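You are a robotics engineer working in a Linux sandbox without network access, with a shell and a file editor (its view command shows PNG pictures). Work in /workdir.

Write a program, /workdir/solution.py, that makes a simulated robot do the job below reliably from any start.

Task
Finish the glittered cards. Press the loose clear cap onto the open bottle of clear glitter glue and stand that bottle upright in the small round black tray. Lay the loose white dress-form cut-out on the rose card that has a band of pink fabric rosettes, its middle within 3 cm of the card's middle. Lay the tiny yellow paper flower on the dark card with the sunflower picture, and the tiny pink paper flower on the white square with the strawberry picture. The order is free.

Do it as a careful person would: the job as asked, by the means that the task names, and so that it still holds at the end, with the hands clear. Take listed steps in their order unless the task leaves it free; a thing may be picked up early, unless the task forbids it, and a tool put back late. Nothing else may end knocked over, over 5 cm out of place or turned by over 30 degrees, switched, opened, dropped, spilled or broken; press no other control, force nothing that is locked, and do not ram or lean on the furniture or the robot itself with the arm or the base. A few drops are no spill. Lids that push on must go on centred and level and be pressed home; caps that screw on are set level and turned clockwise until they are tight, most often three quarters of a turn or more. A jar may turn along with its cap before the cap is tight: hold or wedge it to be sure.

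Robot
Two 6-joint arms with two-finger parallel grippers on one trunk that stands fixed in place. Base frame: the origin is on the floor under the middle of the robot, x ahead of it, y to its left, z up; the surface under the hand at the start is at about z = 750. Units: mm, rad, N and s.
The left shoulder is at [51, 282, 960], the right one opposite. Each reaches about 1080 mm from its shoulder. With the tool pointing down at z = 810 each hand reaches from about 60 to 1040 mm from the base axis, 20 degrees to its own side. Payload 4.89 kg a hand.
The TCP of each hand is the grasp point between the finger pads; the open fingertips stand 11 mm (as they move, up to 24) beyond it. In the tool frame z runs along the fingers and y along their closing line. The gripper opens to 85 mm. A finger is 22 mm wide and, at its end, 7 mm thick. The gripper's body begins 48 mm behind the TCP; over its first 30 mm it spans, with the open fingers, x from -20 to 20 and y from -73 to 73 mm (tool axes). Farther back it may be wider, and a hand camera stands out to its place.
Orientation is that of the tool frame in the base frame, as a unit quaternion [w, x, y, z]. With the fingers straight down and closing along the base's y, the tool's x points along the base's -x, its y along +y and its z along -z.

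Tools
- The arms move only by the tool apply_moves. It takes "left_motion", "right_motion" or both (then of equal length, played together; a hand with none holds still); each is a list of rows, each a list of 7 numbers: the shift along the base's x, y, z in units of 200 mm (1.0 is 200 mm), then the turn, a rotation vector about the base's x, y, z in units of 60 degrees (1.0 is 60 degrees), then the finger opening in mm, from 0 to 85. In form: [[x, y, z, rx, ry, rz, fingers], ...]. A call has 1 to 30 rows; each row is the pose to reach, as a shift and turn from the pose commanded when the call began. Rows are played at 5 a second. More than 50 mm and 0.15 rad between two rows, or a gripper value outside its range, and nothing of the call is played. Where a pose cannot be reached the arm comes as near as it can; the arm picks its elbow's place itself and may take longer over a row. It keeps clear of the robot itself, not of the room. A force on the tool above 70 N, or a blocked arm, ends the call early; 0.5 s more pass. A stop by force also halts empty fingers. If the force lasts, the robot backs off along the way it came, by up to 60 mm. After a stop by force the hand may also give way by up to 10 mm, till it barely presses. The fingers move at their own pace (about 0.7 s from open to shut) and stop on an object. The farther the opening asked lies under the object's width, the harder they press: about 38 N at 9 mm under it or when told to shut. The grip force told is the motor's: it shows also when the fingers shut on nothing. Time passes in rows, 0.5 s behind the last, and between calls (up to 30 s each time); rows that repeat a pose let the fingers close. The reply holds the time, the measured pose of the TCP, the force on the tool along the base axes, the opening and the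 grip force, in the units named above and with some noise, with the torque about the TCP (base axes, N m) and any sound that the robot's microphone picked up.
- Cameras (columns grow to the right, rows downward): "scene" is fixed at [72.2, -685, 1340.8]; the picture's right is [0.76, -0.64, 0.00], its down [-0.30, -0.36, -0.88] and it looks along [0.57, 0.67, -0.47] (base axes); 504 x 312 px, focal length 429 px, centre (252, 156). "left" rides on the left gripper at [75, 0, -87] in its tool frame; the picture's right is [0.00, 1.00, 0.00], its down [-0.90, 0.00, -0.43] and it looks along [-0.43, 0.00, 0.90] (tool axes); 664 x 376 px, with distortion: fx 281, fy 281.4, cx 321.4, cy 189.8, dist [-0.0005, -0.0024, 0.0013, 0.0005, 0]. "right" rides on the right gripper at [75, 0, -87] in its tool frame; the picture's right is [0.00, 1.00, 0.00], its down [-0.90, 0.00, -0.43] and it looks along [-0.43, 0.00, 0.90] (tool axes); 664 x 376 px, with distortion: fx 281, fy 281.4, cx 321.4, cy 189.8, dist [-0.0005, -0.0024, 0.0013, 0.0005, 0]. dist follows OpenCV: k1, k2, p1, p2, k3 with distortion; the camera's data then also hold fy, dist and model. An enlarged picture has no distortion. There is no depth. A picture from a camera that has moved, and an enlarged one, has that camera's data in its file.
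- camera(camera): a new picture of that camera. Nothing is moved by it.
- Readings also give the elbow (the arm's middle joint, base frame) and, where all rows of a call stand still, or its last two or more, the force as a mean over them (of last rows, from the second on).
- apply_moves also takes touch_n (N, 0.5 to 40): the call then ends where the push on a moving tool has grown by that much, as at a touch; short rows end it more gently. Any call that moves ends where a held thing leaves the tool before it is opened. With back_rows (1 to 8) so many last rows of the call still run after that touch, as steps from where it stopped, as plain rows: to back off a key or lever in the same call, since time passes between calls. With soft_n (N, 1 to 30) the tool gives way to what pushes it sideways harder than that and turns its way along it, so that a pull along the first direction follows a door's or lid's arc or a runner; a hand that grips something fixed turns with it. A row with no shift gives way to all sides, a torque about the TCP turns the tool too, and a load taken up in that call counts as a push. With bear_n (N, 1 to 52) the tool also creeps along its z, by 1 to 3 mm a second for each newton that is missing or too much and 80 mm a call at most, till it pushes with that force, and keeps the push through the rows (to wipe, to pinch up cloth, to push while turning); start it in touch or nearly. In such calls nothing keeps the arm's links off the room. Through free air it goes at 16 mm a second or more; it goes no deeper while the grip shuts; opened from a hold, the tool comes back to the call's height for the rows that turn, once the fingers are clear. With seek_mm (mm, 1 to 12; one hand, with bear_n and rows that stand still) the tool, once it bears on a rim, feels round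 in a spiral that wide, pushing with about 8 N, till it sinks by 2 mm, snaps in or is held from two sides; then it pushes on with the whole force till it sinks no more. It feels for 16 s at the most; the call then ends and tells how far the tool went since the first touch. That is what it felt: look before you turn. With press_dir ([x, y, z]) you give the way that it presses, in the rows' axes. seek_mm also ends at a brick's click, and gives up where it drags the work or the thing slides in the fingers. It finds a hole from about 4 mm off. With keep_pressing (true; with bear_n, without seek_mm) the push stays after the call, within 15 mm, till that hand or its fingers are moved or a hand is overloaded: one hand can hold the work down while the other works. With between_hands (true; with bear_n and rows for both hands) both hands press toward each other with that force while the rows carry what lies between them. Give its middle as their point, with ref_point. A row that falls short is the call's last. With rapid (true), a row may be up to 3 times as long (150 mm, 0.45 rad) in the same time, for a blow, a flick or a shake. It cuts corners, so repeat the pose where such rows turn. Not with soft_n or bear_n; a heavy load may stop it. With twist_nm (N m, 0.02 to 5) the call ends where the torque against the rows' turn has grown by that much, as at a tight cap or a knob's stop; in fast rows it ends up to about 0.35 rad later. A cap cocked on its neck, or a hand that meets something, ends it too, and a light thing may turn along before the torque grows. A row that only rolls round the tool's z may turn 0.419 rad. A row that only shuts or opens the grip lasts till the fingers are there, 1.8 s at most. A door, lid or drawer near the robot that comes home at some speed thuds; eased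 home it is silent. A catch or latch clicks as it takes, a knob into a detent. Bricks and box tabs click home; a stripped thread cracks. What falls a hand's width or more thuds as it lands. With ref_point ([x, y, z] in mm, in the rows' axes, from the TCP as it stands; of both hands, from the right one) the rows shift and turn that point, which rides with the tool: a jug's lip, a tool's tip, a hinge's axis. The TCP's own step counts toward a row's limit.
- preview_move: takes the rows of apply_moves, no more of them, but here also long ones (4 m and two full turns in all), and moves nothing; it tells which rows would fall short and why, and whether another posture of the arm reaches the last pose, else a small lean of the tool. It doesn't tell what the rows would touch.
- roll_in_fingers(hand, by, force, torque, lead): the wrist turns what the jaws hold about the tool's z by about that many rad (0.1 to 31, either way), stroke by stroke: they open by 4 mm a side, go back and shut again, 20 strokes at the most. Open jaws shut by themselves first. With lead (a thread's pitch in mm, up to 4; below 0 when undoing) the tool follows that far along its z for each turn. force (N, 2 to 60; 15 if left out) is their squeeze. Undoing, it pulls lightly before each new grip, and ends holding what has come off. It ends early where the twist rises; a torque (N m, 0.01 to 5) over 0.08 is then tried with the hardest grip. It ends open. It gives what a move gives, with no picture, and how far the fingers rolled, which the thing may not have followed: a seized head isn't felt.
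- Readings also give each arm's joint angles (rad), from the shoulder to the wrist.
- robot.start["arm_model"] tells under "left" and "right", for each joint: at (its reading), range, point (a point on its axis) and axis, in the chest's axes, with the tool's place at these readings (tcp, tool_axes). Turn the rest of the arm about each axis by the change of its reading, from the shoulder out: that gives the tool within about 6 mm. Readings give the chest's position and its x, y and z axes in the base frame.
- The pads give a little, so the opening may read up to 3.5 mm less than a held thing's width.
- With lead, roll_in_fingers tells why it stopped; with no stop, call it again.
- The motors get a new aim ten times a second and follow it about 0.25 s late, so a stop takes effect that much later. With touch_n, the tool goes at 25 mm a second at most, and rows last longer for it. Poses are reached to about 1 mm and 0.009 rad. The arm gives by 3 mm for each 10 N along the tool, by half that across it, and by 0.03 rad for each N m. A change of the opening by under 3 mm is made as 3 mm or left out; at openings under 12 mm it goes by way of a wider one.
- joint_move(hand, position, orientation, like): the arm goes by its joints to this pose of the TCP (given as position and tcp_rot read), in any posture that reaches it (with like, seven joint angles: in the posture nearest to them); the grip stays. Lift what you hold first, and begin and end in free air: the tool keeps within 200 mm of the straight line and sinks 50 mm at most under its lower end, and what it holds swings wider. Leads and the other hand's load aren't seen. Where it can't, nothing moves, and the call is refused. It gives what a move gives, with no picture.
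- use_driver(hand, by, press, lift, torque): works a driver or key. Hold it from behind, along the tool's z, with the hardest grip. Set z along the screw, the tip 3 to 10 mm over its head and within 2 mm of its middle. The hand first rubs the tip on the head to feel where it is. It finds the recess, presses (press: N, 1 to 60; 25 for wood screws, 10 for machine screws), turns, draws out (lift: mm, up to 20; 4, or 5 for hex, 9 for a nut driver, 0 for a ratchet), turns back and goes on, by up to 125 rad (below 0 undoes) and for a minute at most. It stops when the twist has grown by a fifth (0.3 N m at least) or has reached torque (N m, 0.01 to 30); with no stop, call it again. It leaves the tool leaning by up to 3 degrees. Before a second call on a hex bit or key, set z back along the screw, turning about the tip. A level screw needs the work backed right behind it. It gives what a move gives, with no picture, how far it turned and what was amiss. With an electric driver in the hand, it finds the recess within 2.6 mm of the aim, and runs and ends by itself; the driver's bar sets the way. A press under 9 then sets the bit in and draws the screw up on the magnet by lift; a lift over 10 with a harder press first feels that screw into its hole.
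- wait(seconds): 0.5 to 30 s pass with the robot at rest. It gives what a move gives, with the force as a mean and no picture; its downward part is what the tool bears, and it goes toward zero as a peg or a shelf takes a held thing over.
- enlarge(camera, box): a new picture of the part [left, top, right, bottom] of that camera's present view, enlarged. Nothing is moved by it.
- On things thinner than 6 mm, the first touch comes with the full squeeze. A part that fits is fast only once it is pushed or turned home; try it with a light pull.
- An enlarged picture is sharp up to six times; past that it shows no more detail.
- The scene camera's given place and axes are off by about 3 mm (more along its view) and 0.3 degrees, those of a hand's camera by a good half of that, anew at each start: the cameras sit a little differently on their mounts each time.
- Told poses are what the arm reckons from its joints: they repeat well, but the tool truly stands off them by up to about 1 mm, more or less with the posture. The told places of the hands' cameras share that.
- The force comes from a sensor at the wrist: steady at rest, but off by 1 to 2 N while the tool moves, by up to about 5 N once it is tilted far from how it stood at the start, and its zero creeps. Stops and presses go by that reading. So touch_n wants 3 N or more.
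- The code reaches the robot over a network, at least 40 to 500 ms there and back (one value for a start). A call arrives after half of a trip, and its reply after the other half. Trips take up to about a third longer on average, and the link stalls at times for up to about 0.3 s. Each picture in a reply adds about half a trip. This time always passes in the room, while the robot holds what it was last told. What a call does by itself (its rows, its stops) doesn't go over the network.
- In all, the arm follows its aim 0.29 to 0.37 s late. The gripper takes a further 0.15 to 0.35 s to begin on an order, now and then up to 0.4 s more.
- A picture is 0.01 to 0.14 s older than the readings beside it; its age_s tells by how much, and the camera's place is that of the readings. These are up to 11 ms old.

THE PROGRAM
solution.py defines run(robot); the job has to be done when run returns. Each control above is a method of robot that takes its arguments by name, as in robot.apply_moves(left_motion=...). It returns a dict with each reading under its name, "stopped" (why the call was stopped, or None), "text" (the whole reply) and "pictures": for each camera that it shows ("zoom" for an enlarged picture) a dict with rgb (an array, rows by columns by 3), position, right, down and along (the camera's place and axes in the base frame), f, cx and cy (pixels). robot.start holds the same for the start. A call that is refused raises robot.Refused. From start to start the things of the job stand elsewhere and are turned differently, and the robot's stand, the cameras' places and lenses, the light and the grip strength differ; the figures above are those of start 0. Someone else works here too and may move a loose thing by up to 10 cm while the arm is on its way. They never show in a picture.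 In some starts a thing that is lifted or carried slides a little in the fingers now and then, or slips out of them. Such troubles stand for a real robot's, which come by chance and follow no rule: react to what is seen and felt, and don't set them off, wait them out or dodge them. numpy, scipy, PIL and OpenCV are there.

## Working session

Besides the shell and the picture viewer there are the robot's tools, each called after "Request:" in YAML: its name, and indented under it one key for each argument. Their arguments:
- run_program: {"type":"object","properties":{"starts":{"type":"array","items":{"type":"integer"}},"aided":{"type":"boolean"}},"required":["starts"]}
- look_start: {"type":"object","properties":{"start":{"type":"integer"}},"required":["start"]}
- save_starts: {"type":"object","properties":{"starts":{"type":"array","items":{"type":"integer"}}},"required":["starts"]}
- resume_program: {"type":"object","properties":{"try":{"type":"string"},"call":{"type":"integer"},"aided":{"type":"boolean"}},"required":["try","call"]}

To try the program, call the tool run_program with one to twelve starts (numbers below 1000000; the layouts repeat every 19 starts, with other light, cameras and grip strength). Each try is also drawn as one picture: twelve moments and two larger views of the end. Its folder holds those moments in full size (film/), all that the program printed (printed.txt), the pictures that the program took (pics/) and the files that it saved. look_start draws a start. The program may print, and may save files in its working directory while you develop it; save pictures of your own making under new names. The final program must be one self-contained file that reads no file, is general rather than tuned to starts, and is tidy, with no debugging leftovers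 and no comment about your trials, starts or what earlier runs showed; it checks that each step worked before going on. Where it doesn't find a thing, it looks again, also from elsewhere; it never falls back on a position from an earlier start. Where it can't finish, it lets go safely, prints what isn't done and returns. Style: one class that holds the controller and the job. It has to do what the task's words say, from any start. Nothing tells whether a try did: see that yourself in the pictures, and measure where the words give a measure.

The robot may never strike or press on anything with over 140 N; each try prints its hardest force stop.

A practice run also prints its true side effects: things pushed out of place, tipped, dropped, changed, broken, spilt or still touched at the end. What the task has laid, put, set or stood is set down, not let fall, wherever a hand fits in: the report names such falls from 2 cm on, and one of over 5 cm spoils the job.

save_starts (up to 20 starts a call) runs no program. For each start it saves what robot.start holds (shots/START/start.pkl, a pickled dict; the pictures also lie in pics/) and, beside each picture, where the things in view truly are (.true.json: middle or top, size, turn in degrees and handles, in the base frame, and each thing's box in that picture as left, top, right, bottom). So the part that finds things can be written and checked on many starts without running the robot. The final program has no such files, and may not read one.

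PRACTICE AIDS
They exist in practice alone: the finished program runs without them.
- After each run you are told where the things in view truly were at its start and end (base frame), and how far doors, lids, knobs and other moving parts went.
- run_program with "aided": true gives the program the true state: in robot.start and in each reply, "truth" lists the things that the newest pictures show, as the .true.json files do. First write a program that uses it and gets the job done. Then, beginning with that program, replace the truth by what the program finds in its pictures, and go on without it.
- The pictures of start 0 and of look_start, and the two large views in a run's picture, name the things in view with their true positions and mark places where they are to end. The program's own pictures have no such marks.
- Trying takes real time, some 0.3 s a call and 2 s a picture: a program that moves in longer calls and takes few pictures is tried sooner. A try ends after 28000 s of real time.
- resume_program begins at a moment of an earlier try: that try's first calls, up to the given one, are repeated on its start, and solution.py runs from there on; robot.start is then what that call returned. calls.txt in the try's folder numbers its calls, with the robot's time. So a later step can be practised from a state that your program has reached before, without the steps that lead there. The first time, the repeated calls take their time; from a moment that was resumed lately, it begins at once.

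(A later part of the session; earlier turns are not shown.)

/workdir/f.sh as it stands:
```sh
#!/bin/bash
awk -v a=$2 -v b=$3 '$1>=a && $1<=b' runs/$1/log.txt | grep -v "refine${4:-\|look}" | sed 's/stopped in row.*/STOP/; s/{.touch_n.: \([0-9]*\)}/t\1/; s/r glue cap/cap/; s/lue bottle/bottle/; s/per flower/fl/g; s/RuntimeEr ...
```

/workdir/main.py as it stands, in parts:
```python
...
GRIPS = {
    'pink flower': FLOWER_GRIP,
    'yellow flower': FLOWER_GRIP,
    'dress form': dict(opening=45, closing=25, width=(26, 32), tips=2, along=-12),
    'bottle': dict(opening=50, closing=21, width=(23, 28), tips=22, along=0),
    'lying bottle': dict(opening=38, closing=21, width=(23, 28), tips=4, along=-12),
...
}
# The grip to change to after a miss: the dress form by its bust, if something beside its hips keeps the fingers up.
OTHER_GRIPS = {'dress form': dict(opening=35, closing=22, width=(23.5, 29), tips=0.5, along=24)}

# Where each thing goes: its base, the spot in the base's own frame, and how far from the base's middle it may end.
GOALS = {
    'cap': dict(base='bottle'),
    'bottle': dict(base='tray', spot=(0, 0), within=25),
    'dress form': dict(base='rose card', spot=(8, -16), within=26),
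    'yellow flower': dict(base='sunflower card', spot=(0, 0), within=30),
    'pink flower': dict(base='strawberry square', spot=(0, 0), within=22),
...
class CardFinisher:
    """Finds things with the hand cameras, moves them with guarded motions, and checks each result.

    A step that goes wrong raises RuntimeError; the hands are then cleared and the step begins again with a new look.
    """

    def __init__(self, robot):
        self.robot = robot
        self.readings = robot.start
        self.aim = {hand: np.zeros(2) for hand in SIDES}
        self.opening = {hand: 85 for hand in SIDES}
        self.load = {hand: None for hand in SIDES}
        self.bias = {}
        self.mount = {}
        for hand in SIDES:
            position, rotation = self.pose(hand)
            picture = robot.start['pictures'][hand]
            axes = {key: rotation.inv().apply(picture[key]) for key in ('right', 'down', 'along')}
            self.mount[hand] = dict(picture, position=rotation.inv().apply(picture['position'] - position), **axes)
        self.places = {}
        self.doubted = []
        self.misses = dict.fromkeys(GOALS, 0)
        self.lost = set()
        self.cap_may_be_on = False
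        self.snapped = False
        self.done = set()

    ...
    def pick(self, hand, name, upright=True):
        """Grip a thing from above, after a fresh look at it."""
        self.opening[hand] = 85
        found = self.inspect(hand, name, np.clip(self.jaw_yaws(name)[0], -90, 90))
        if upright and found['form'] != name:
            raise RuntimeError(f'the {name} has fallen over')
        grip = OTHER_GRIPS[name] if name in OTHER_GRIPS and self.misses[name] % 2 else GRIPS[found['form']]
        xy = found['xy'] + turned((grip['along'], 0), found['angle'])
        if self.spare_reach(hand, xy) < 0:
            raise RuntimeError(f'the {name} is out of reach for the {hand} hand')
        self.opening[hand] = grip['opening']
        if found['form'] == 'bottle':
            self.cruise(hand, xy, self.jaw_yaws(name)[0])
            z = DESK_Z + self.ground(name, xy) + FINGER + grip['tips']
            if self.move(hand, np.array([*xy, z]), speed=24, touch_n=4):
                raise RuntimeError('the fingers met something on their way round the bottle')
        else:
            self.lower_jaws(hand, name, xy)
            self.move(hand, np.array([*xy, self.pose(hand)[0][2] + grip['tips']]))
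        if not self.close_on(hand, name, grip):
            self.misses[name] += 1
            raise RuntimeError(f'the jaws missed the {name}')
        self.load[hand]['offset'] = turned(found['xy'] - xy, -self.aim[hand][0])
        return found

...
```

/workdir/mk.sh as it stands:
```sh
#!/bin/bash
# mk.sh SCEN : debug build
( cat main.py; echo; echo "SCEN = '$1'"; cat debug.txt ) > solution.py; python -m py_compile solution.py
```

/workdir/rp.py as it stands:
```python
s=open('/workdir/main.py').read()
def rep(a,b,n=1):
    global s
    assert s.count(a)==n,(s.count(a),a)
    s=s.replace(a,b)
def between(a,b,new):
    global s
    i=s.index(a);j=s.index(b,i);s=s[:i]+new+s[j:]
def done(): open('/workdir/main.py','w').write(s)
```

Request:
run_program:
  starts: [42,44,24,28,31,33]
  aided: true

```text
start 42: the program ran to its end; ended at 113 s after 68 calls; force stops 0; side effects: none; picture: runs/030_start42/film.png
truly, at the start (base frame, mm): glitter glue bottle middle [322.0, -160.0, 791.0], turned 71.0 degrees; paint tray top [784.0, 167.0, 757.0], turned -90.0 degrees; chipboard dress form middle [438.0, 80.0, 752.0], turned -90.0 degrees; rose card middle [725.0, 28.0, 758.0], turned -74.0 degrees; paper flower middle [480.0, -20.0, 753.0], turned -90.0 degrees; sunflower card middle [658.0, -99.0, 751.0], turned -92.0 degrees; paper flower middle [380.0, -20.0, 753.0], turned -90.0 degrees; strawberry card topper middle [776.0, -184.0, 750.0], turned -100.0 degrees; chiffon rosette middle [516.0, -270.0, 755.0]; chiffon rosette middle [508.0, -331.0, 755.0]; glitter glue cap middle [788.0, -325.0, 826.0], turned -102.0 degrees; coloured pencil middle [678.0, -321.0, 753.0], turned -168.0 degrees; old card front middle [605.0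, -415.0, 750.0], turned -94.0 degrees; glitter glue cap middle [800.0, -385.0, 826.0], turned -102.0 degrees; blush rosette middle [722.0, 240.0, 786.0]; glitter glue bottle middle [788.0, -325.0, 791.0], turned -102.0 degrees
truly, at the end (base frame, mm): glitter glue bottle middle [322.0, -160.0, 791.0], turned 71.0 degrees; paint tray top [784.0, 167.0, 757.0], turned -90.0 degrees; chipboard dress form middle [733.0, 12.0, 762.0], turned -74.0 degrees; paper flower middle [480.0, -20.0, 753.0], turned -90.0 degrees; sunflower card middle [658.0, -99.0, 751.0], turned -92.0 degrees; paper flower middle [380.0, -20.0, 753.0], turned -90.0 degrees; strawberry card topper middle [776.0, -184.0, 750.0], turned -100.0 degrees; front flap middle [721.0, 32.0, 759.0], turned to -0.0 degrees (shut 0.0, open 175.0); letter scale middle [785.0, 38.0, 755.0], turned -90.0 degrees; middle trim rosette middle [671.0, 10.0, 761.0]; scale tare key middle [814.0, 66.0, 760.0], slid to -0.0 (shut 0.0, open 1.0); right trim rosette middle [683.0, -27.0, 762.0]; left trim rosette middle [659.0, 45.0, 760.0]; space key middle [843.0, 2.0, 770.0], slid to -0.0 (shut 0.0, open 3.0); scale on key middle [814.0, 90.0, 760.0], slid to -0.0 (shut 0.0, open 1.0); alt key middle [843.0, 75.0, 770.0], slid to -0.0 (shut 0.0, open 3.0)
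truly, parts that move: punch lever turns from 0 (shut) to 20 (open) degrees: -0 at the start, -0 to -0 on the way, -0 at the end; punch ram slides from 0 (shut) to 16 (open) mm: -0 at the start, -0 to -0 on the way, -0 at the end; front flap turns from 0 (shut) to 175 (open) degrees: -0 at the start, -0 to -0 on the way, -0 at the end; scale tare key slides from 0 (shut) to 1 (open) mm: -0 at the start, -0 to -0 on the way, -0 at the end; space key slides from 0 (shut) to 3 (open) mm: -0 at the start, -0 to -0 on the way, -0 at the end; scale on key slides from 0 (shut) to 1 (open) mm: -0 at the start, -0 to -0 on the way, -0 at the end; alt key slides from 0 (shut) to 3 (open) mm: -0 at the start, -0 to -0 on the way, -0 at the end; n key slides from 0 (shut) to 3 (open) mm: -0 at the start, -0 to -0 on the way, -0 at the end
Setback: the dress form is not seen on the rose card.

start 44: the program ran to its end; ended at 210 s after 121 calls; force stops 0; side effects: dress form is still touched; picture: runs/030_start44/film.png
truly, at the start (base frame, mm): glitter glue bottle middle [464.0, -351.0, 791.0], turned 151.0 degrees; paint tray top [784.0, 117.0, 757.0], turned -90.0 degrees; chipboard dress form middle [438.0, 30.0, 752.0], turned -90.0 degrees; rose card middle [725.0, -22.0, 758.0], turned -74.0 degrees; paper flower middle [480.0, -70.0, 753.0], turned -90.0 degrees; sunflower card middle [658.0, -149.0, 751.0], turned -92.0 degrees; paper flower middle [380.0, -70.0, 753.0], turned -90.0 degrees; strawberry card topper middle [776.0, -234.0, 750.0], turned -100.0 degrees; paper pad middle [564.0, 196.0, 752.0], turned -110.0 degrees; blush rosette middle [722.0, 190.0, 786.0]; card kit pack middle [612.0, 221.0, 756.0], turned -110.0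 degrees; powder jar lid middle [728.0, 180.0, 776.0], turned -90.0 degrees; left trim rosette middle [661.0, -1.0, 760.0]; chipboard tag middle [710.0, 126.0, 756.0], turned -90.0 degrees; cream rosette middle [686.0, 223.0, 767.0]; chipboard ring middle [725.0, 113.0, 756.0], turned -90.0 degrees
truly, at the end (base frame, mm): glitter glue bottle middle [464.0, -351.0, 791.0], turned 151.0 degrees; paint tray top [784.0, 117.0, 757.0], turned -90.0 degrees; chipboard dress form middle [517.0, -362.0, 983.0], turned -179.0 degrees; rose card middle [726.0, -8.0, 758.0], turned -75.0 degrees; paper flower middle [480.0, -70.0, 753.0], turned -90.0 degrees; sunflower card middle [658.0, -149.0, 751.0], turned -92.0 degrees; strawberry card topper middle [776.0, -234.0, 750.0], turned -100.0 degrees; chiffon rosette middle [516.0, -320.0, 755.0]; chiffon rosette middle [508.0, -381.0, 755.0]; paper pad middle [564.0, 196.0, 752.0], turned -110.0 degrees; card kit pack middle [612.0, 221.0, 756.0], turned -110.0 degrees; blush rosette middle [722.0, 190.0, 786.0]; cream rosette middle [686.0, 223.0, 767.0]; old card front middle [605.0, -465.0, 750.0], turned -94.0 degrees; coloured pencil middle [678.0, -371.0, 753.0], turned -168.0 degrees; left trim rosette middle [662.0, 14.0, 760.0]
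truly, parts that move: punch lever turns from 0 (shut) to 20 (open) degrees: -0 at the start, -0 to -0 on the way, -0 at the end; punch ram slides from 0 (shut) to 16 (open) mm: -0 at the start, -0 to -0 on the way, -0 at the end; front flap turns from 0 (shut) to 175 (open) degrees: -0 at the start, -0 to -0 on the way, -0 at the end; scale tare key slides from 0 (shut) to 1 (open) mm: -0 at the start, -0 to -0 on the way, -0 at the end; space key slides from 0 (shut) to 3 (open) mm: -0 at the start, -0 to -0 on the way, -0 at the end; scale on key slides from 0 (shut) to 1 (open) mm: -0 at the start, -0 to -0 on the way, -0 at the end; alt key slides from 0 (shut) to 3 (open) mm: -0 at the start, -0 to -0 on the way, -0 at the end; v key slides from 0 (shut) to 3 (open) mm: -0 at the start, -0 to -0 on the way, -0 at the end
Setback: the dress form is not seen on the rose card.
Setback: the jaws missed the dress form.
Setback: the dress form is not where it was seen.
Setback: the dress form was not found.

start 24: the program ran to its end; ended at 101 s after 56 calls; force stops 0; side effects: none; picture: runs/030_start24/film.png
truly, at the start (base frame, mm): glitter glue bottle middle [414.0, -372.0, 791.0], turned 169.0 degrees; paint tray top [834.0, 67.0, 757.0], turned -90.0 degrees; chipboard dress form middle [488.0, -20.0, 752.0], turned -90.0 degrees; rose card middle [775.0, -72.0, 758.0], turned -74.0 degrees; paper flower middle [530.0, -120.0, 753.0], turned -90.0 degrees; sunflower card middle [708.0, -199.0, 751.0], turned -92.0 degrees; paper flower middle [430.0, -120.0, 753.0], turned -90.0 degrees; strawberry card topper middle [826.0, -284.0, 750.0], turned -100.0 degrees; chiffon rosette middle [558.0, -431.0, 755.0]; old card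 front middle [655.0, -515.0, 750.0], turned -94.0 degrees; chiffon rosette middle [566.0, -370.0, 755.0]; glitter glue cap middle [838.0, -425.0, 826.0], turned -102.0 degrees; glitter glue cap middle [850.0, -485.0, 826.0], turned -102.0 degrees; coloured pencil middle [728.0, -421.0, 753.0], turned -168.0 degrees; card blank middle [720.0, -635.0, 750.0], turned -87.0 degrees; chiffon ribbon middle [562.0, -698.0, 750.0], its own corners [[534.0, -586.0, 750.0], [534.0, -808.0, 751.0], [584.0, -811.0, 750.0], [584.0, -588.0, 750.0]], 100% lying open
truly, at the end (base frame, mm): glitter glue bottle middle [414.0, -372.0, 791.0], turned 169.0 degrees; paint tray top [834.0, 67.0, 757.0], turned -90.0 degrees; chipboard dress form middle [785.0, -89.0, 762.0], turned -75.0 degrees; rose card middle [776.0, -73.0, 758.0], turned -73.0 degrees; paper flower middle [530.0, -120.0, 753.0], turned -90.0 degrees; sunflower card middle [709.0, -200.0, 751.0], turned -92.0 degrees; paper flower middle [430.0, -120.0, 753.0], turned -90.0 degrees; strawberry card topper middle [826.0, -284.0, 750.0], turned -100.0 degrees; front flap middle [773.0, -68.0, 760.0], turned to -0.0 degrees (shut 0.0, open 175.0); letter scale middle [835.0, -61.0, 755.0], turned -90.0 degrees; middle trim rosette middle [722.0, -90.0, 761.0]; right trim rosette middle [734.0, -127.0, 762.0]; scale tare key middle [864.0, -34.0, 760.0], slid to -0.0 (shut 0.0, open 1.0); left trim rosette middle [711.0, -54.0, 760.0]; space key middle [893.0, -98.0, 770.0], slid to -0.0 (shut 0.0, open 3.0); scale on key middle [864.0, -10.0, 760.0], slid to -0.0 (shut 0.0, open 1.0)
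truly, parts that move: punch lever turns from 0 (shut) to 20 (open) degrees: -0 at the start, -0 to -0 on the way, -0 at the end; punch ram slides from 0 (shut) to 16 (open) mm: -0 at the start, -0 to -0 on the way, -0 at the end; front flap turns from 0 (shut) to 175 (open) degrees: -0 at the start, -0 to -0 on the way, -0 at the end; scale tare key slides from 0 (shut) to 1 (open) mm: -0 at the start, -0 to -0 on the way, -0 at the end; space key slides from 0 (shut) to 3 (open) mm: -0 at the start, -0 to -0 on the way, -0 at the end; scale on key slides from 0 (shut) to 1 (open) mm: -0 at the start, -0 to -0 on the way, -0 at the end; b key slides from 0 (shut) to 3 (open) mm: -0 at the start, -0 to -0 on the way, -0 at the end; alt key slides from 0 (shut) to 3 (open) mm: -0 at the start, -0 to -0 on the way, -0 at the end
Setback: the dress form is not seen on the rose card.

start 28: the program ran to its end; ended at 136 s after 79 calls; force stops 0; side effects: dress form is still touched; picture: runs/030_start28/film.png
truly, at the start (base frame, mm): glitter glue bottle middle [459.0, 133.0, 791.0], turned -54.0 degrees; paint tray top [834.0, 267.0, 757.0], turned -90.0 degrees; chipboard dress form middle [488.0, 180.0, 752.0], turned -90.0 degrees; paper flower middle [530.0, 80.0, 753.0], turned -90.0 degrees; sunflower card middle [708.0, 1.0, 751.0], turned -92.0 degrees; paper flower middle [430.0, 80.0, 753.0], turned -90.0 degrees; strawberry card topper middle [826.0, -84.0, 750.0], turned -100.0 degrees; punch lever middle [668.0, 525.0, 806.0], turned to -0.0 degrees (shut 0.0, open 20.0); punch ram middle [665.0, 525.0, 786.0], slid to -0.0 (shut 0.0, open 16.0); card kit pack middle [662.0, 371.0, 756.0], turned -109.0 degrees; paper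 pad middle [614.0, 346.0, 752.0], turned -109.0 degrees; circle punch middle [635.0, 505.0, 775.0], turned -90.0 degrees; chiffon rosette middle [567.0, -170.0, 755.0]; cream rosette middle [736.0, 373.0, 767.0]; glitter glue cap middle [450.0, -100.0, 760.0], turned -90.0 degrees; blush rosette middle [772.0, 340.0, 786.0]
truly, at the end (base frame, mm): glitter glue bottle middle [459.0, 131.0, 791.0], turned -54.0 degrees; paint tray top [834.0, 267.0, 757.0], turned -90.0 degrees; chipboard dress form middle [518.0, 181.0, 983.0], turned -1.0 degrees; rose card middle [772.0, 127.0, 758.0], turned -72.0 degrees; paper flower middle [530.0, 80.0, 753.0], turned -90.0 degrees; sunflower card middle [708.0, 1.0, 751.0], turned -91.0 degrees; paper flower middle [430.0, 80.0, 753.0], turned -90.0 degrees; strawberry card topper middle [826.0, -84.0, 750.0], turned -100.0 degrees; chiffon rosette middle [558.0, -231.0, 755.0]; old card front middle [655.0, -315.0, 750.0], turned -94.0 degrees; chiffon rosette middle [567.0, -170.0, 755.0]; left trim rosette middle [706.0, 145.0, 760.0]; chiffon ribbon middle [562.0, -498.0, 750.0], its own corners [[534.0, -386.0, 750.0], [534.0, -608.0, 751.0], [584.0, -610.0, 750.0], [584.0, -388.0, 750.0]], 100% lying open; middle trim rosette middle [718.0, 110.0, 761.0]; glitter glue cap middle [450.0, -100.0, 760.0], turned -90.0 degrees; right trim rosette middle [731.0, 73.0, 762.0]
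truly, parts that move: punch lever turns from 0 (shut) to 20 (open) degrees: -0 at the start, -0 to -0 on the way, -0 at the end; punch ram slides from 0 (shut) to 16 (open) mm: -0 at the start, -0 to -0 on the way, -0 at the end; front flap turns from 0 (shut) to 175 (open) degrees: -0 at the start, -0 to -0 on the way, -0 at the end; scale tare key slides from 0 (shut) to 1 (open) mm: -0 at the start, -0 to -0 on the way, -0 at the end; space key slides from 0 (shut) to 3 (open) mm: -0 at the start, -0 to -0 on the way, -0 at the end; scale on key slides from 0 (shut) to 1 (open) mm: -0 at the start, -0 to -0 on the way, -0 at the end; alt key slides from 0 (shut) to 3 (open) mm: -0 at the start, -0 to -0 on the way, -0 at the end; altgr key slides from 0 (shut) to 3 (open) mm: -0 at the start, -0 to -0 on the way, -0 at the end
Setback: the jaws missed the dress form.
Setback: the dress form is not where it was seen.
Setback: the dress form was not found.

start 31: the program ran to its end; ended at 147 s after 84 calls; force stops 0; side effects: none; picture: runs/030_start31/film.png
truly, at the start (base frame, mm): glitter glue bottle middle [404.0, -261.0, 791.0], turned 107.0 degrees; paint tray top [784.0, 267.0, 757.0], turned -90.0 degrees; chipboard dress form middle [438.0, 180.0, 752.0], turned -90.0 degrees; rose card middle [726.0, 128.0, 758.0], turned -74.0 degrees; paper flower middle [480.0, 80.0, 753.0], turned -90.0 degrees; sunflower card middle [658.0, 1.0, 751.0], turned -92.0 degrees; paper flower middle [380.0, 80.0, 753.0], turned -90.0 degrees; strawberry card topper middle [776.0, -84.0, 750.0], turned -100.0 degrees; chiffon rosette middle [508.0, -231.0, 755.0]; chiffon rosette middle [516.0, -170.0, 755.0]; old card front middle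 [605.0, -315.0, 750.0], turned -94.0 degrees; glitter glue cap middle [400.0, -100.0, 760.0], turned -90.0 degrees; paper pad middle [564.0, 346.0, 752.0], turned -110.0 degrees; coloured pencil middle [678.0, -221.0, 753.0], turned -168.0 degrees; card kit pack middle [612.0, 371.0, 756.0], turned -110.0 degrees; glitter glue cap middle [788.0, -225.0, 826.0], turned -102.0 degrees
truly, at the end (base frame, mm): glitter glue bottle middle [404.0, -261.0, 791.0], turned 107.0 degrees; paint tray top [784.0, 267.0, 757.0], turned -90.0 degrees; chipboard dress form middle [762.0, 84.0, 769.0], turned -51.0 degrees; rose card middle [748.0, 94.0, 760.0], turned -50.0 degrees; sunflower card middle [658.0, 1.0, 751.0], turned -92.0 degrees; strawberry card topper middle [776.0, -84.0, 750.0], turned -100.0 degrees; front flap middle [743.0, 98.0, 765.0], turned to 3.4 degrees (shut 0.0, open 175.0); right trim rosette middle [730.0, 29.0, 772.0]; space key middle [843.0, 102.0, 770.0], slid to -0.0 (shut 0.0, open 3.0); middle trim rosette middle [704.0, 58.0, 768.0]; letter scale middle [785.0, 139.0, 755.0], turned -90.0 degrees; n key middle [863.0, 89.0, 770.0], slid to -0.0 (shut 0.0, open 3.0); altgr key middle [843.0, 30.0, 770.0], slid to -0.0 (shut 0.0, open 3.0); m key middle [863.0, 70.0, 770.0], slid to -0.0 (shut 0.0, open 3.0); b key middle [863.0, 108.0, 770.0], slid to -0.0 (shut 0.0, open 3.0); left trim rosette middle [681.0, 87.0, 764.0]
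truly, parts that move: punch lever turns from 0 (shut) to 20 (open) degrees: -0 at the start, -0 to -0 on the way, -0 at the end; punch ram slides from 0 (shut) to 16 (open) mm: -0 at the start, -0 to -0 on the way, -0 at the end; front flap turns from 0 (shut) to 175 (open) degrees: -0 at the start, -0 to 12.9 on the way, 3.4 at the end; scale tare key slides from 0 (shut) to 1 (open) mm: -0 at the start, -0 to -0 on the way, -0 at the end; space key slides from 0 (shut) to 3 (open) mm: -0 at the start, -0 to 1.1 on the way, -0 at the end; scale on key slides from 0 (shut) to 1 (open) mm: -0 at the start, -0 to -0 on the way, -0 at the end; alt key slides from 0 (shut) to 3 (open) mm: -0 at the start, -0 to -0 on the way, -0 at the end; fn key slides from 0 (shut) to 3 (open) mm: -0 at the start, -0 to -0 on the way, -0 at the end
Setback: the dress form is not seen on the rose card.

start 33: the program ran to its end; ended at 306 s after 171 calls; force stops 0; side effects: dress form is still touched; picture: runs/030_start33/film.png
truly, at the start (base frame, mm): glitter glue bottle middle [418.0, -105.0, 791.0], turned -77.0 degrees; paint tray top [834.0, 217.0, 757.0], turned -90.0 degrees; chipboard dress form middle [488.0, 130.0, 752.0], turned -90.0 degrees; rose card middle [775.0, 78.0, 758.0], turned -74.0 degrees; paper flower middle [530.0, 30.0, 753.0], turned -90.0 degrees; sunflower card middle [708.0, -49.0, 751.0], turned -92.0 degrees; paper flower middle [430.0, 30.0, 753.0], turned -90.0 degrees; strawberry card topper middle [826.0, -134.0, 750.0], turned -100.0 degrees; glitter glue cap middle [838.0, -275.0, 826.0], turned -102.0 degrees; chiffon rosette middle [558.0, -281.0, 755.0]; chiffon rosette middle [566.0, -220.0, 755.0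]; coloured pencil middle [728.0, -271.0, 753.0], turned -168.0 degrees; old card front middle [655.0, -365.0, 750.0], turned -94.0 degrees; glitter glue cap middle [850.0, -335.0, 826.0], turned -102.0 degrees; paper pad middle [614.0, 296.0, 752.0], turned -110.0 degrees; card kit pack middle [662.0, 321.0, 756.0], turned -110.0 degrees
truly, at the end (base frame, mm): paint tray top [834.0, 217.0, 757.0], turned -90.0 degrees; chipboard dress form middle [514.0, 100.0, 982.0], turned -176.0 degrees; rose card middle [779.0, 86.0, 758.0], turned -76.0 degrees; paper flower middle [530.0, 30.0, 753.0], turned -90.0 degrees; sunflower card middle [708.0, -49.0, 751.0], turned -92.0 degrees; strawberry card topper middle [826.0, -134.0, 750.0], turned -100.0 degrees; chiffon rosette middle [558.0, -281.0, 755.0]; chiffon rosette middle [566.0, -220.0, 755.0]; old card front middle [655.0, -365.0, 750.0], turned -94.0 degrees; paper pad middle [614.0, 296.0, 752.0], turned -110.0 degrees; left trim rosette middle [715.0, 108.0, 760.0]; middle trim rosette middle [724.0, 72.0, 761.0]; coloured pencil middle [728.0, -271.0, 753.0], turned -168.0 degrees; card kit pack middle [662.0, 321.0, 756.0], turned -110.0 degrees; chiffon ribbon middle [562.0, -548.0, 750.0], its own corners [[534.0, -436.0, 750.0], [534.0, -658.0, 751.0], [584.0, -661.0, 750.0], [584.0, -438.0, 750.0]], 100% lying open; right trim rosette middle [734.0, 34.0, 761.0]
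truly, parts that move: punch lever turns from 0 (shut) to 20 (open) degrees: -0 at the start, -0 to -0 on the way, -0 at the end; punch ram slides from 0 (shut) to 16 (open) mm: -0 at the start, -0 to -0 on the way, -0 at the end; front flap turns from 0 (shut) to 175 (open) degrees: -0 at the start, -0 to -0 on the way, -0 at the end; scale tare key slides from 0 (shut) to 1 (open) mm: -0 at the start, -0 to -0 on the way, -0 at the end; space key slides from 0 (shut) to 3 (open) mm: -0 at the start, -0 to -0 on the way, -0 at the end; scale on key slides from 0 (shut) to 1 (open) mm: -0 at the start, -0 to -0 on the way, -0 at the end; alt key slides from 0 (shut) to 3 (open) mm: -0 at the start, -0 to -0 on the way, -0 at the end; fn key slides from 0 (shut) to 3 (open) mm: -0 at the start, -0 to -0 on the way, -0 at the end
Setback: the dress form is not seen on the rose card.
Setback: the jaws missed the dress form.
Setback: the jaws missed the dress form.
Setback: the jaws missed the dress form.
Setback: the jaws missed the dress form.
Setback: the jaws missed the dress form.
Setback: the dress form is not where it was seen.
Setback: the dress form was not found.
```

```bash
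cd /workdir; for s in 44 28 31; do echo == $s; t=$(grep -m1 "OFF " runs/030_start$s/log.txt | awk '{print $1}'); awk -v a=$t '$1>=a' runs/030_start$s/log.txt | grep -v "refine\|look\|gap 8[45]\|SURVEY" | sed 's/stopped in row.*/STOP/; s/{.touch_n.: \([0-9]*\)}/t\1/; s/RuntimeError//; s/\.0\([],]\)/\1/g; s/^ *//; s/   */ /g; s/MEASURE.*->/M/; s/lower card[^;]*//; s/dress form/dress/g' | cut -c1-110 | head -52; done
```

```text
== 44
66.1 r 2 [723.8, -41.4, 814.8] [15, 0] F [0.4, -0.9, 1.4] gap 29.2 17.1 
66.1 TRUE dress [736, -39, 792] -75.0 1
66.1 OFF [32.32331976 -3.14369013] 0.4664321305899364
67.6 r 3 [743.6, -20.7, 815.3] [15, 0] F [0.4, 0, 1.8] gap 29.2 18.0 
67.6 TRUE dress [756, -21, 792] -89.0 0
69.5 r 5 t3 [743.8, -21, 793.4] [0, 0] F [0.8, -0.9, 0.9] gap 29.2 17.5 
69.5 TRUE dress [757, -21, 770] -90.0 1
71.6 r 20 t3 [743.9, -20.7, 789.4] [0, 0] F [0.8, -0.7, 1.8] gap 29.2 17.8 STOP
71.6 TRUE dress [757, -21, 766] -90.0 0
73.6 r 3 [743.9, -20.7, 789.4] [0, 0] F [0.4, -0.7, 0.9] gap 41.3 0.1 
73.6 TRUE dress [757, -21, 765] -90.0 4
75.1 r 3 [744.1, -20.6, 809.6] [0, 0] F [0.2, -0.5, 0] gap 41.3 0.0 
76.8 r 4 [743.9, -20.8, 875] [0, 0] F [-0.3, -0.9, 1.4] gap 41.3 0.0 
78.6 M dress [756.5, -22.2] 0 0.73
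80.4 M rose card [723.7, -25.5] 14 0.51
80.4 TROUBLE ('the dress is not seen on the rose card')
80.4 DELIVER dress
82.2 M rose card [723.7, -25.5] 14 0.50
84.1 M None
88.5 M dress [756.5, -22.2] 0 0.79
90.3 M None
92.7 TRUE paint tray [784, 117, 761] -90.0 0
95.3 M None
97.1 M dress [755.7, -24.2] -1 0.76
99.7 r 2 [743.4, -24.1, 875.1] [0, 0] F [-0.7, -0.7, 0.7] gap 45.1 0.2 
104.3 r 18 t3 [743.8, -23.9, 792.6] [-1, 0] F [-0.7, -0.8, 1.8] gap 45.1 0.1 
106.8 r 15 t3 [744.1, -23.8, 787.6] [-1, 0] F [-0.2, -0.8, 1.1] gap 45.1 0.5 STOP
106.8 TRUE rose card [726, -21, 758] -74.0 5
108.0 r 1 [743.1, -24, 789] [-1, -0] F [0.7, -0.5, -0.1] gap 45.1 0.1 
110.0 r 3 [743.4, -23.9, 789.9] [-1, -0] F [0.5, -0.5, 2.8] gap 24.3 0.0 
110.0 TRUE dress [757, -18, 765] -90.0 7; rose card [726, -15, 758] -76.0 5
110.0 TROUBLE ('the jaws missed the dress')
112.2 r 3 [743.3, -24, 788.9] [-1, -0] F [0.2, -0.2, 0.7] gap 50.5 0.0 
112.2 TRUE dress [757, -10, 764] -88.0 5; rose card [726, -8, 758] -74.0 5
114.7 r 8 [742.9, -23.9, 875.2] [-1, -0] F [0, -0.2, 0.9] gap 50.5 0.1 
114.7 DELIVER dress
115.8 r 1 [744.1, -25.8, 875.1] [-1, -0] F [0.4, -1.2, 0.5] gap 50.5 0.1 
115.8 M rose card [723.7, -11.5] 14 0.61
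117.6 r 1 [743.8, -11.4, 874.7] [0, 0] F [0, -0.4, 0.8] gap 50.5 0.1 
117.6 M rose card [723.7, -11.5] 15 0.50
120.0 M dress [757.7, -11] 2 0.69
122.1 M dress [756.9, -11] 2 0.70
124.6 r 1 [781.2, -9.5, 875.8] [-1, 0] F [0.1, -0.1, 1.2] gap 34.8 0.1 
129.1 r 18 t3 [780.2, -10.3, 792.3] [2, 0] F [0.3, -0.6, 1.6] gap 34.8 0.0 
131.4 r 14 t3 [781.3, -9.7, 786.3] [2, 0] F [0.4, -0.6, 2.2] gap 34.8 0.0 STOP
131.4 TRUE dress [758, -10, 764] -88.0 0; rose card [726, -8, 761] -74.0 0
132.6 r 1 [780.7, -11, 786.7] [2, 0] F [-0.2, -0.1, 1.3] gap 34.8 0.0 
132.6 TRUE dress [757, -11, 764] -89.0 0; rose card [725, -9, 761] -74.0 0
134.6 r 3 [780.6, -10.9, 787.2] [2, 0] F [-0.2, -0.9, 1.2] gap 26.5 17.4 
134.6 TRUE dress [757, -10, 765] -92.0 3; rose card [725, -6, 761] -74.0 0
136.1 r 3 [780.6, -11.1, 810.3] [2, 0] F [0.8, -0.7, 1.2] gap 26.5 17.6 
136.1 TRUE dress [757, -11, 788] -92.0 3; rose card [725, -6, 758] -74.0 5
== 28
74.6 l 1 [811.8, 119.3, 814.9] [14, 0] F [0.4, -0.2, 0] gap 26.3 23.3 
74.6 TRUE dress [789, 113, 793] -76.0 0
74.6 OFF [-31.70656094 13.90844097] 25.11614521899248
76.1 l 3 [764.3, 142.7, 815.7] [14, 0] F [-0.3, -0.6, 0.9] gap 26.3 23.0 
76.1 TRUE dress [743, 132, 793] -65.0 0
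77.9 l 5 t3 [764, 142.8, 792.5] [25, 0] F [-0.2, -0.4, 0.3] gap 26.3 23.4 
77.9 TRUE dress [743, 133, 770] -65.0 1
80.1 l 20 t3 [764.1, 142.9, 786] [25, 0] F [0.4, -0.8, 1.4] gap 26.3 23.2 STOP
80.1 TRUE dress [743, 132, 764] -65.0 0; rose card [772, 125, 758] -72.0 5
81.9 l 3 [764, 142.8, 786] [25, -0] F [0.2, -0.8, 0.7] gap 38.5 0.1 
81.9 TRUE dress [741, 136, 767] -61.0 5; rose card [772, 127, 758] -72.0 5
83.2 l 3 [764.2, 142.5, 805.3] [25, -0] F [-0.1, -0.5, 0] gap 38.5 0.1 
83.2 TRUE dress [741, 139, 775] -55.0 61
84.8 l 4 [763.7, 142.3, 875.1] [25, -0] F [0.1, -0.5, 0.3] gap 38.5 0.0 
84.8 TRUE dress [756, 157, 825] 21.0 86
86.5 TRUE dress [764, 178, 837] 2.0 94
86.5 M None
88.0 TRUE dress [694, 174, 836] -1.0 89
89.6 TRUE dress [655, 230, 836] 0.0 90
91.3 TRUE dress [764, 229, 836] -1.0 88
91.3 M None
93.4 TRUE dress [655, 121, 836] 0.0 90
95.1 TRUE dress [765, 119, 837] -2.0 88
95.1 M None
95.1 TROUBLE ('the dress is not where it was seen')
95.1 DELIVER dress
98.1 TRUE dress [433, 119, 836] 0.0 89
101.8 TRUE dress [283, 662, 942] 0.0 90
104.6 TRUE dress [343, 272, 982] -1.0 89
108.1 TRUE dress [343, 271, 981] -2.0 88
110.9 TRUE dress [569, 272, 983] -1.0 89
113.7 TRUE dress [568, 272, 983] -1.0 89
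116.3 TRUE dress [420, 363, 983] 0.0 91; r glue cap [850, -285, 826] -102.0 0
118.8 TRUE dress [419, 362, 982] -1.0 89
121.4 TRUE dress [549, 361, 983] -1.0 89
123.9 TRUE dress [548, 361, 983] -1.0 89
127.1 TRUE dress [289, 183, 982] -2.0 88
130.3 TRUE dress [290, 183, 982] -1.0 89
133.0 TRUE dress [519, 182, 983] 0.0 90
135.8 TRUE dress [518, 181, 983] -1.0 89
135.8 TROUBLE ('the dress was not found')
== 31
64.4 l 2 [724.7, 107.5, 815.3] [15, 0] F [0, -0.4, 0.8] gap 29.1 20.8 
64.4 TRUE dress [732, 110, 793] -75.0 1
64.4 OFF [ 3.16101792 42.36425199] -16.242898972975734
66.5 l 6 [706, 170.1, 814.9] [15, 0] F [-0.1, 0.2, 0.8] gap 29.1 20.3 
66.5 TRUE dress [713, 168, 793] -106.0 1
68.4 l 5 t3 [706.5, 169.7, 792.9] [-16, 0] F [0.1, 0.3, 0.4] gap 29.1 20.3 
68.4 TRUE dress [714, 168, 771] -106.0 1
70.7 l 21 t3 [706.2, 169.9, 785.9] [-16, 0] F [0.1, 0.3, 0.9] gap 29.1 21.0 STOP
70.7 TRUE dress [714, 168, 765] -106.0 4; rose card [725, 128, 758] -74.0 5
72.6 l 3 [706.2, 169.8, 785.9] [-16, -0] F [0.1, 0.5, 0.5] gap 41.1 0.0 
74.1 l 3 [706, 169.9, 806] [-16, -0] F [0, 0.3, -0.2] gap 41.1 0.0 
75.7 l 4 [706, 169.8, 874.7] [-16, -0] F [0, 0.1, 0.1] gap 41.1 0.1 
77.8 M dress [712.5, 167.5] 344 0.69
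79.8 M rose card [723.1, 123.5] 14 0.47
79.8 TROUBLE ('the dress is not seen on the rose card')
79.8 DELIVER dress
81.5 M rose card [724.4, 124.2] 14 0.50
83.6 M dress [712.9, 167.1] 344 0.69
85.9 l 1 [701.5, 170.7, 875.2] [-16, 0] F [-0.2, 0.3, 0.4] gap 45.2 0.1 
90.3 l 18 t3 [701.6, 170.2, 792.6] [-16, 0] F [0, 0.3, 0.4] gap 45.2 0.0 
93.3 l 15 t3 [702, 170, 782.2] [-16, 0] F [-0.2, 0, 1.1] gap 45.2 0.2 STOP
94.4 l 1 [701, 170.8, 784.8] [-16, -0] F [0.1, 0.1, 0.4] gap 45.2 0.0 
96.9 l 3 [701, 170.6, 785.3] [-16, -0] F [-0.1, 0.3, 2.9] gap 29.1 20.9 
96.9 TRUE dress [714, 167, 765] -106.0 4
98.3 l 3 [700.6, 170.7, 808.4] [-16, -0] F [0.1, 0.4, 0.1] gap 29.1 20.9 
98.3 TRUE dress [713, 167, 788] -106.0 4; rose card [726, 129, 770] -73.0 12
100.4 l 6 [724.4, 107.4, 808.9] [-16, -0] F [-0.5, 0.5, 0.7] gap 29.1 21.0 
100.4 TRUE dress [737, 111, 788] -75.0 4; rose card [750, 101, 761] -54.0 4
100.4 M None
102.7 l 4 [724.4, 107.6, 875.3] [14, 0] F [0.6, 0.6, 0.2] gap 29.1 21.1 
102.7 TRUE dress [734, 111, 854] -75.0 3
104.1 l 3 [744.5, 124.7, 875.5] [14, 0] F [-0.8, -0.3, 0.8] gap 29.1 21.0 
104.1 TRUE dress [755, 125, 855] -90.0 4
104.1 M None
106.2 l 3 [674.2, 123.3, 873.6] [0, 0] F [-0.3, 0.4, 0.4] gap 29.1 20.5 
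106.2 TRUE dress [685, 124, 853] -90.0 4
108.3 l 3 [634.3, 179.4, 875.7] [0, 0] F [0.2, -0.2, 0.6] gap 29.1 20.6 
108.3 TRUE dress [645, 180, 855] -89.0 3
111.0 l 6 [772.5, 151.2, 875.1] [0, 0] F [-0.2, 0.2, 0.2] gap 29.1 21.1 
111.0 TRUE dress [783, 151, 854] -90.0 4
111.0 M None
114.2 l 8 [678.2, 305.3, 875.1] [0, 0] F [0, -0.1, 0.7] gap 29.1 20.6 
114.2 TRUE dress [688, 306, 854] -89.0 3
114.2 M None
116.8 l 6 [744.5, 178.8, 874.7] [0, 0] F [-0.2, -0.1, 0.5] gap 29.1 20.5 
116.8 TRUE dress [755, 179, 854] -90.0 4
116.8 M None
119.7 l 7 [634.2, 69.8, 875.2] [0, 0] F [0.1, 0.1, 0.3] gap 29.1 20.0 
119.7 TRUE dress [645, 70, 854] -90.0 3
122.3 l 5 [744.8, 69.1, 874.8] [0, 0] F [-0.7, 0.8, 0.6] gap 29.1 20.4 
122.3 TRUE dress [756, 70, 854] -89.0 4
122.3 M rose card [749.6, 101.9] 36 0.58
```

```bash
cd /workdir; ./f.sh 030_start28 36 70 | head -24; python - <<'E'
from rp import *
between("# The grip to change to after a miss","\n# Where each thing goes","")
rep("        self.misses = dict.fromkeys(GOALS, 0)\n","")
rep("grip = OTHER_GRIPS[name] if name in OTHER_GRIPS and self.misses[name] % 2 else GRIPS[found['form']]","grip = GRIPS[found['form']]")
rep("            self.misses[name] += 1\n","")
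rep("spot=(8, -16), within=26","spot=(8, -16), within=28")
done()
E
sed -n 84,102p main.py; grep -h "gap 45\.[0-9] .*stopped" runs/0{18,22,24,27,30}*/log.txt | awk '{print $7}' | tr -d ']' | sort -n | tr '\n' ' '
```

```text
36.9 l 8 [509.6, 180.1, 875.6] [0, 0] F [-0.1, -0.5, 0.4] gap 85.1 0.0 
36.9 MEASURE dress form [489, 180] -> dress form [487.8, 180.8] 0 0.97
38.9 l 1 [475.6, 180.2, 874.7] [0, 0] F [-0.2, -0.7, 0.3] gap 45.1 0.0 
43.5 l 20 t3 [475.7, 180.5, 791.3] [0, 0] F [-0.1, -0.9, 2.2] gap 45.1 0.4 STOP
44.5 l 1 [475.6, 181.4, 793.6] [0, 0] F [-0.7, -0.8, 0.7] gap 45.1 0.0 
46.4 l 3 [475.7, 181.3, 793.9] [0, 0] F [-0.6, -0.4, 1.5] gap 25.2 0.7 
46.4 TRUE bottle [459, 134, 791] -53.0 1
46.4 TROUBLE ('the jaws missed the dress form')
48.2 l 3 [475.6, 181.3, 793.5] [0, 0] F [-0.2, -0.4, 0.5] gap 50.3 0.0 
48.2 TRUE bottle [459, 131, 791] -54.0 0
50.3 l 7 [475.7, 181.2, 875.1] [0, 0] F [-0.5, -1.2, 0.7] gap 50.3 0.0 
50.3 DELIVER dress form
52.9 l 9 [795.9, 127.5, 874.1] [0, 0] F [-0.4, -0.9, 0.2] gap 50.3 0.1 
52.9 MEASURE rose card [777, 127] -> rose card [776.5, 127] 14 0.56
55.6 l 8 [508.7, 180.7, 875.6] [0, 0] F [-0.1, -0.5, 0.3] gap 85.1 0.2 
55.6 MEASURE dress form [488, 181] -> dress form [488.2, 180.8] 0 0.97
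57.6 l 1 [512.1, 180.4, 875.1] [0, 0] F [-0.1, -0.7, 1] gap 35.5 0.1 
62.4 l 20 t3 [512.4, 181, 782.5] [0, 0] F [-0.1, -0.6, 0.9] gap 35.5 0.1 
64.8 l 15 t3 [512.6, 180.6, 773] [0, 0] F [-0.2, 0, 1.1] gap 35.5 0.0 STOP
65.7 l 1 [511.5, 180.8, 773.1] [0, -0] F [-0.1, -0.5, 0.7] gap 35.5 0.0 
67.8 l 3 [511.8, 180.9, 774] [0, -0] F [-0.4, 0.1, 0.5] gap 26.3 23.2 
69.3 l 4 [511.6, 180.8, 808.7] [0, -0] F [0.2, -0.3, 0.6] gap 26.3 22.7 
69.3 TRUE dress form [488, 180, 786] -90.0 0
    'pink flower': FLOWER_GRIP,
    'yellow flower': FLOWER_GRIP,
    'dress form': dict(opening=45, closing=25, width=(26, 32), tips=2, along=-12),
    'bottle': dict(opening=50, closing=21, width=(23, 28), tips=22, along=0),
    'lying bottle': dict(opening=38, closing=21, width=(23, 28), tips=4, along=-12),
    'cap': dict(opening=30, closing=3, width=(10.5, 16), tips=3, along=0),
    'lying cap': dict(opening=30, closing=3, width=(10.5, 16), tips=1, along=-5),
}

# Where each thing goes: its base, the spot in the base's own frame, and how far from the base's middle it may end.
GOALS = {
    'cap': dict(base='bottle'),
    'bottle': dict(base='tray', spot=(0, 0), within=25),
    'dress form': dict(base='rose card', spot=(8, -16), within=28),
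    'yellow flower': dict(base='sunflower card', spot=(0, 0), within=30),
    'pink flower': dict(base='strawberry square', spot=(0, 0), within=22),
}
# The radius of each base and the height of its surface over the desk.
BASES = {'tray': (42, 7), 'rose card': (70, 11), 'sunflower card': (56, 2), 'strawberry square': (40, 1)}
-107.2, -27.5, -23.8, -20.6, -20.0, -2.9, 23.2, 26.2, 29.2, 29.7, 29.9, 31.1, 31.3, 66.7, 79.2, 79.4, 80.5, 80.5, 81.9, 122.6, 125.7, 129.1, 131.3, 131.5, 138.6, 170.0, 179.2, 179.5, 179.6, 180.5, 
```

```bash
cd /workdir; python - <<'E'
s=open('debug.txt').read()
s=s.replace("self.rng.uniform(0.6, 0.95)","self.rng.uniform(*((0.62, 0.88) if name == 'dress form' else (0.6, 0.95)))")
open('debug.txt','w').write(s)
E
./mk.sh dress,dressonly
```

```text
(no output)
```

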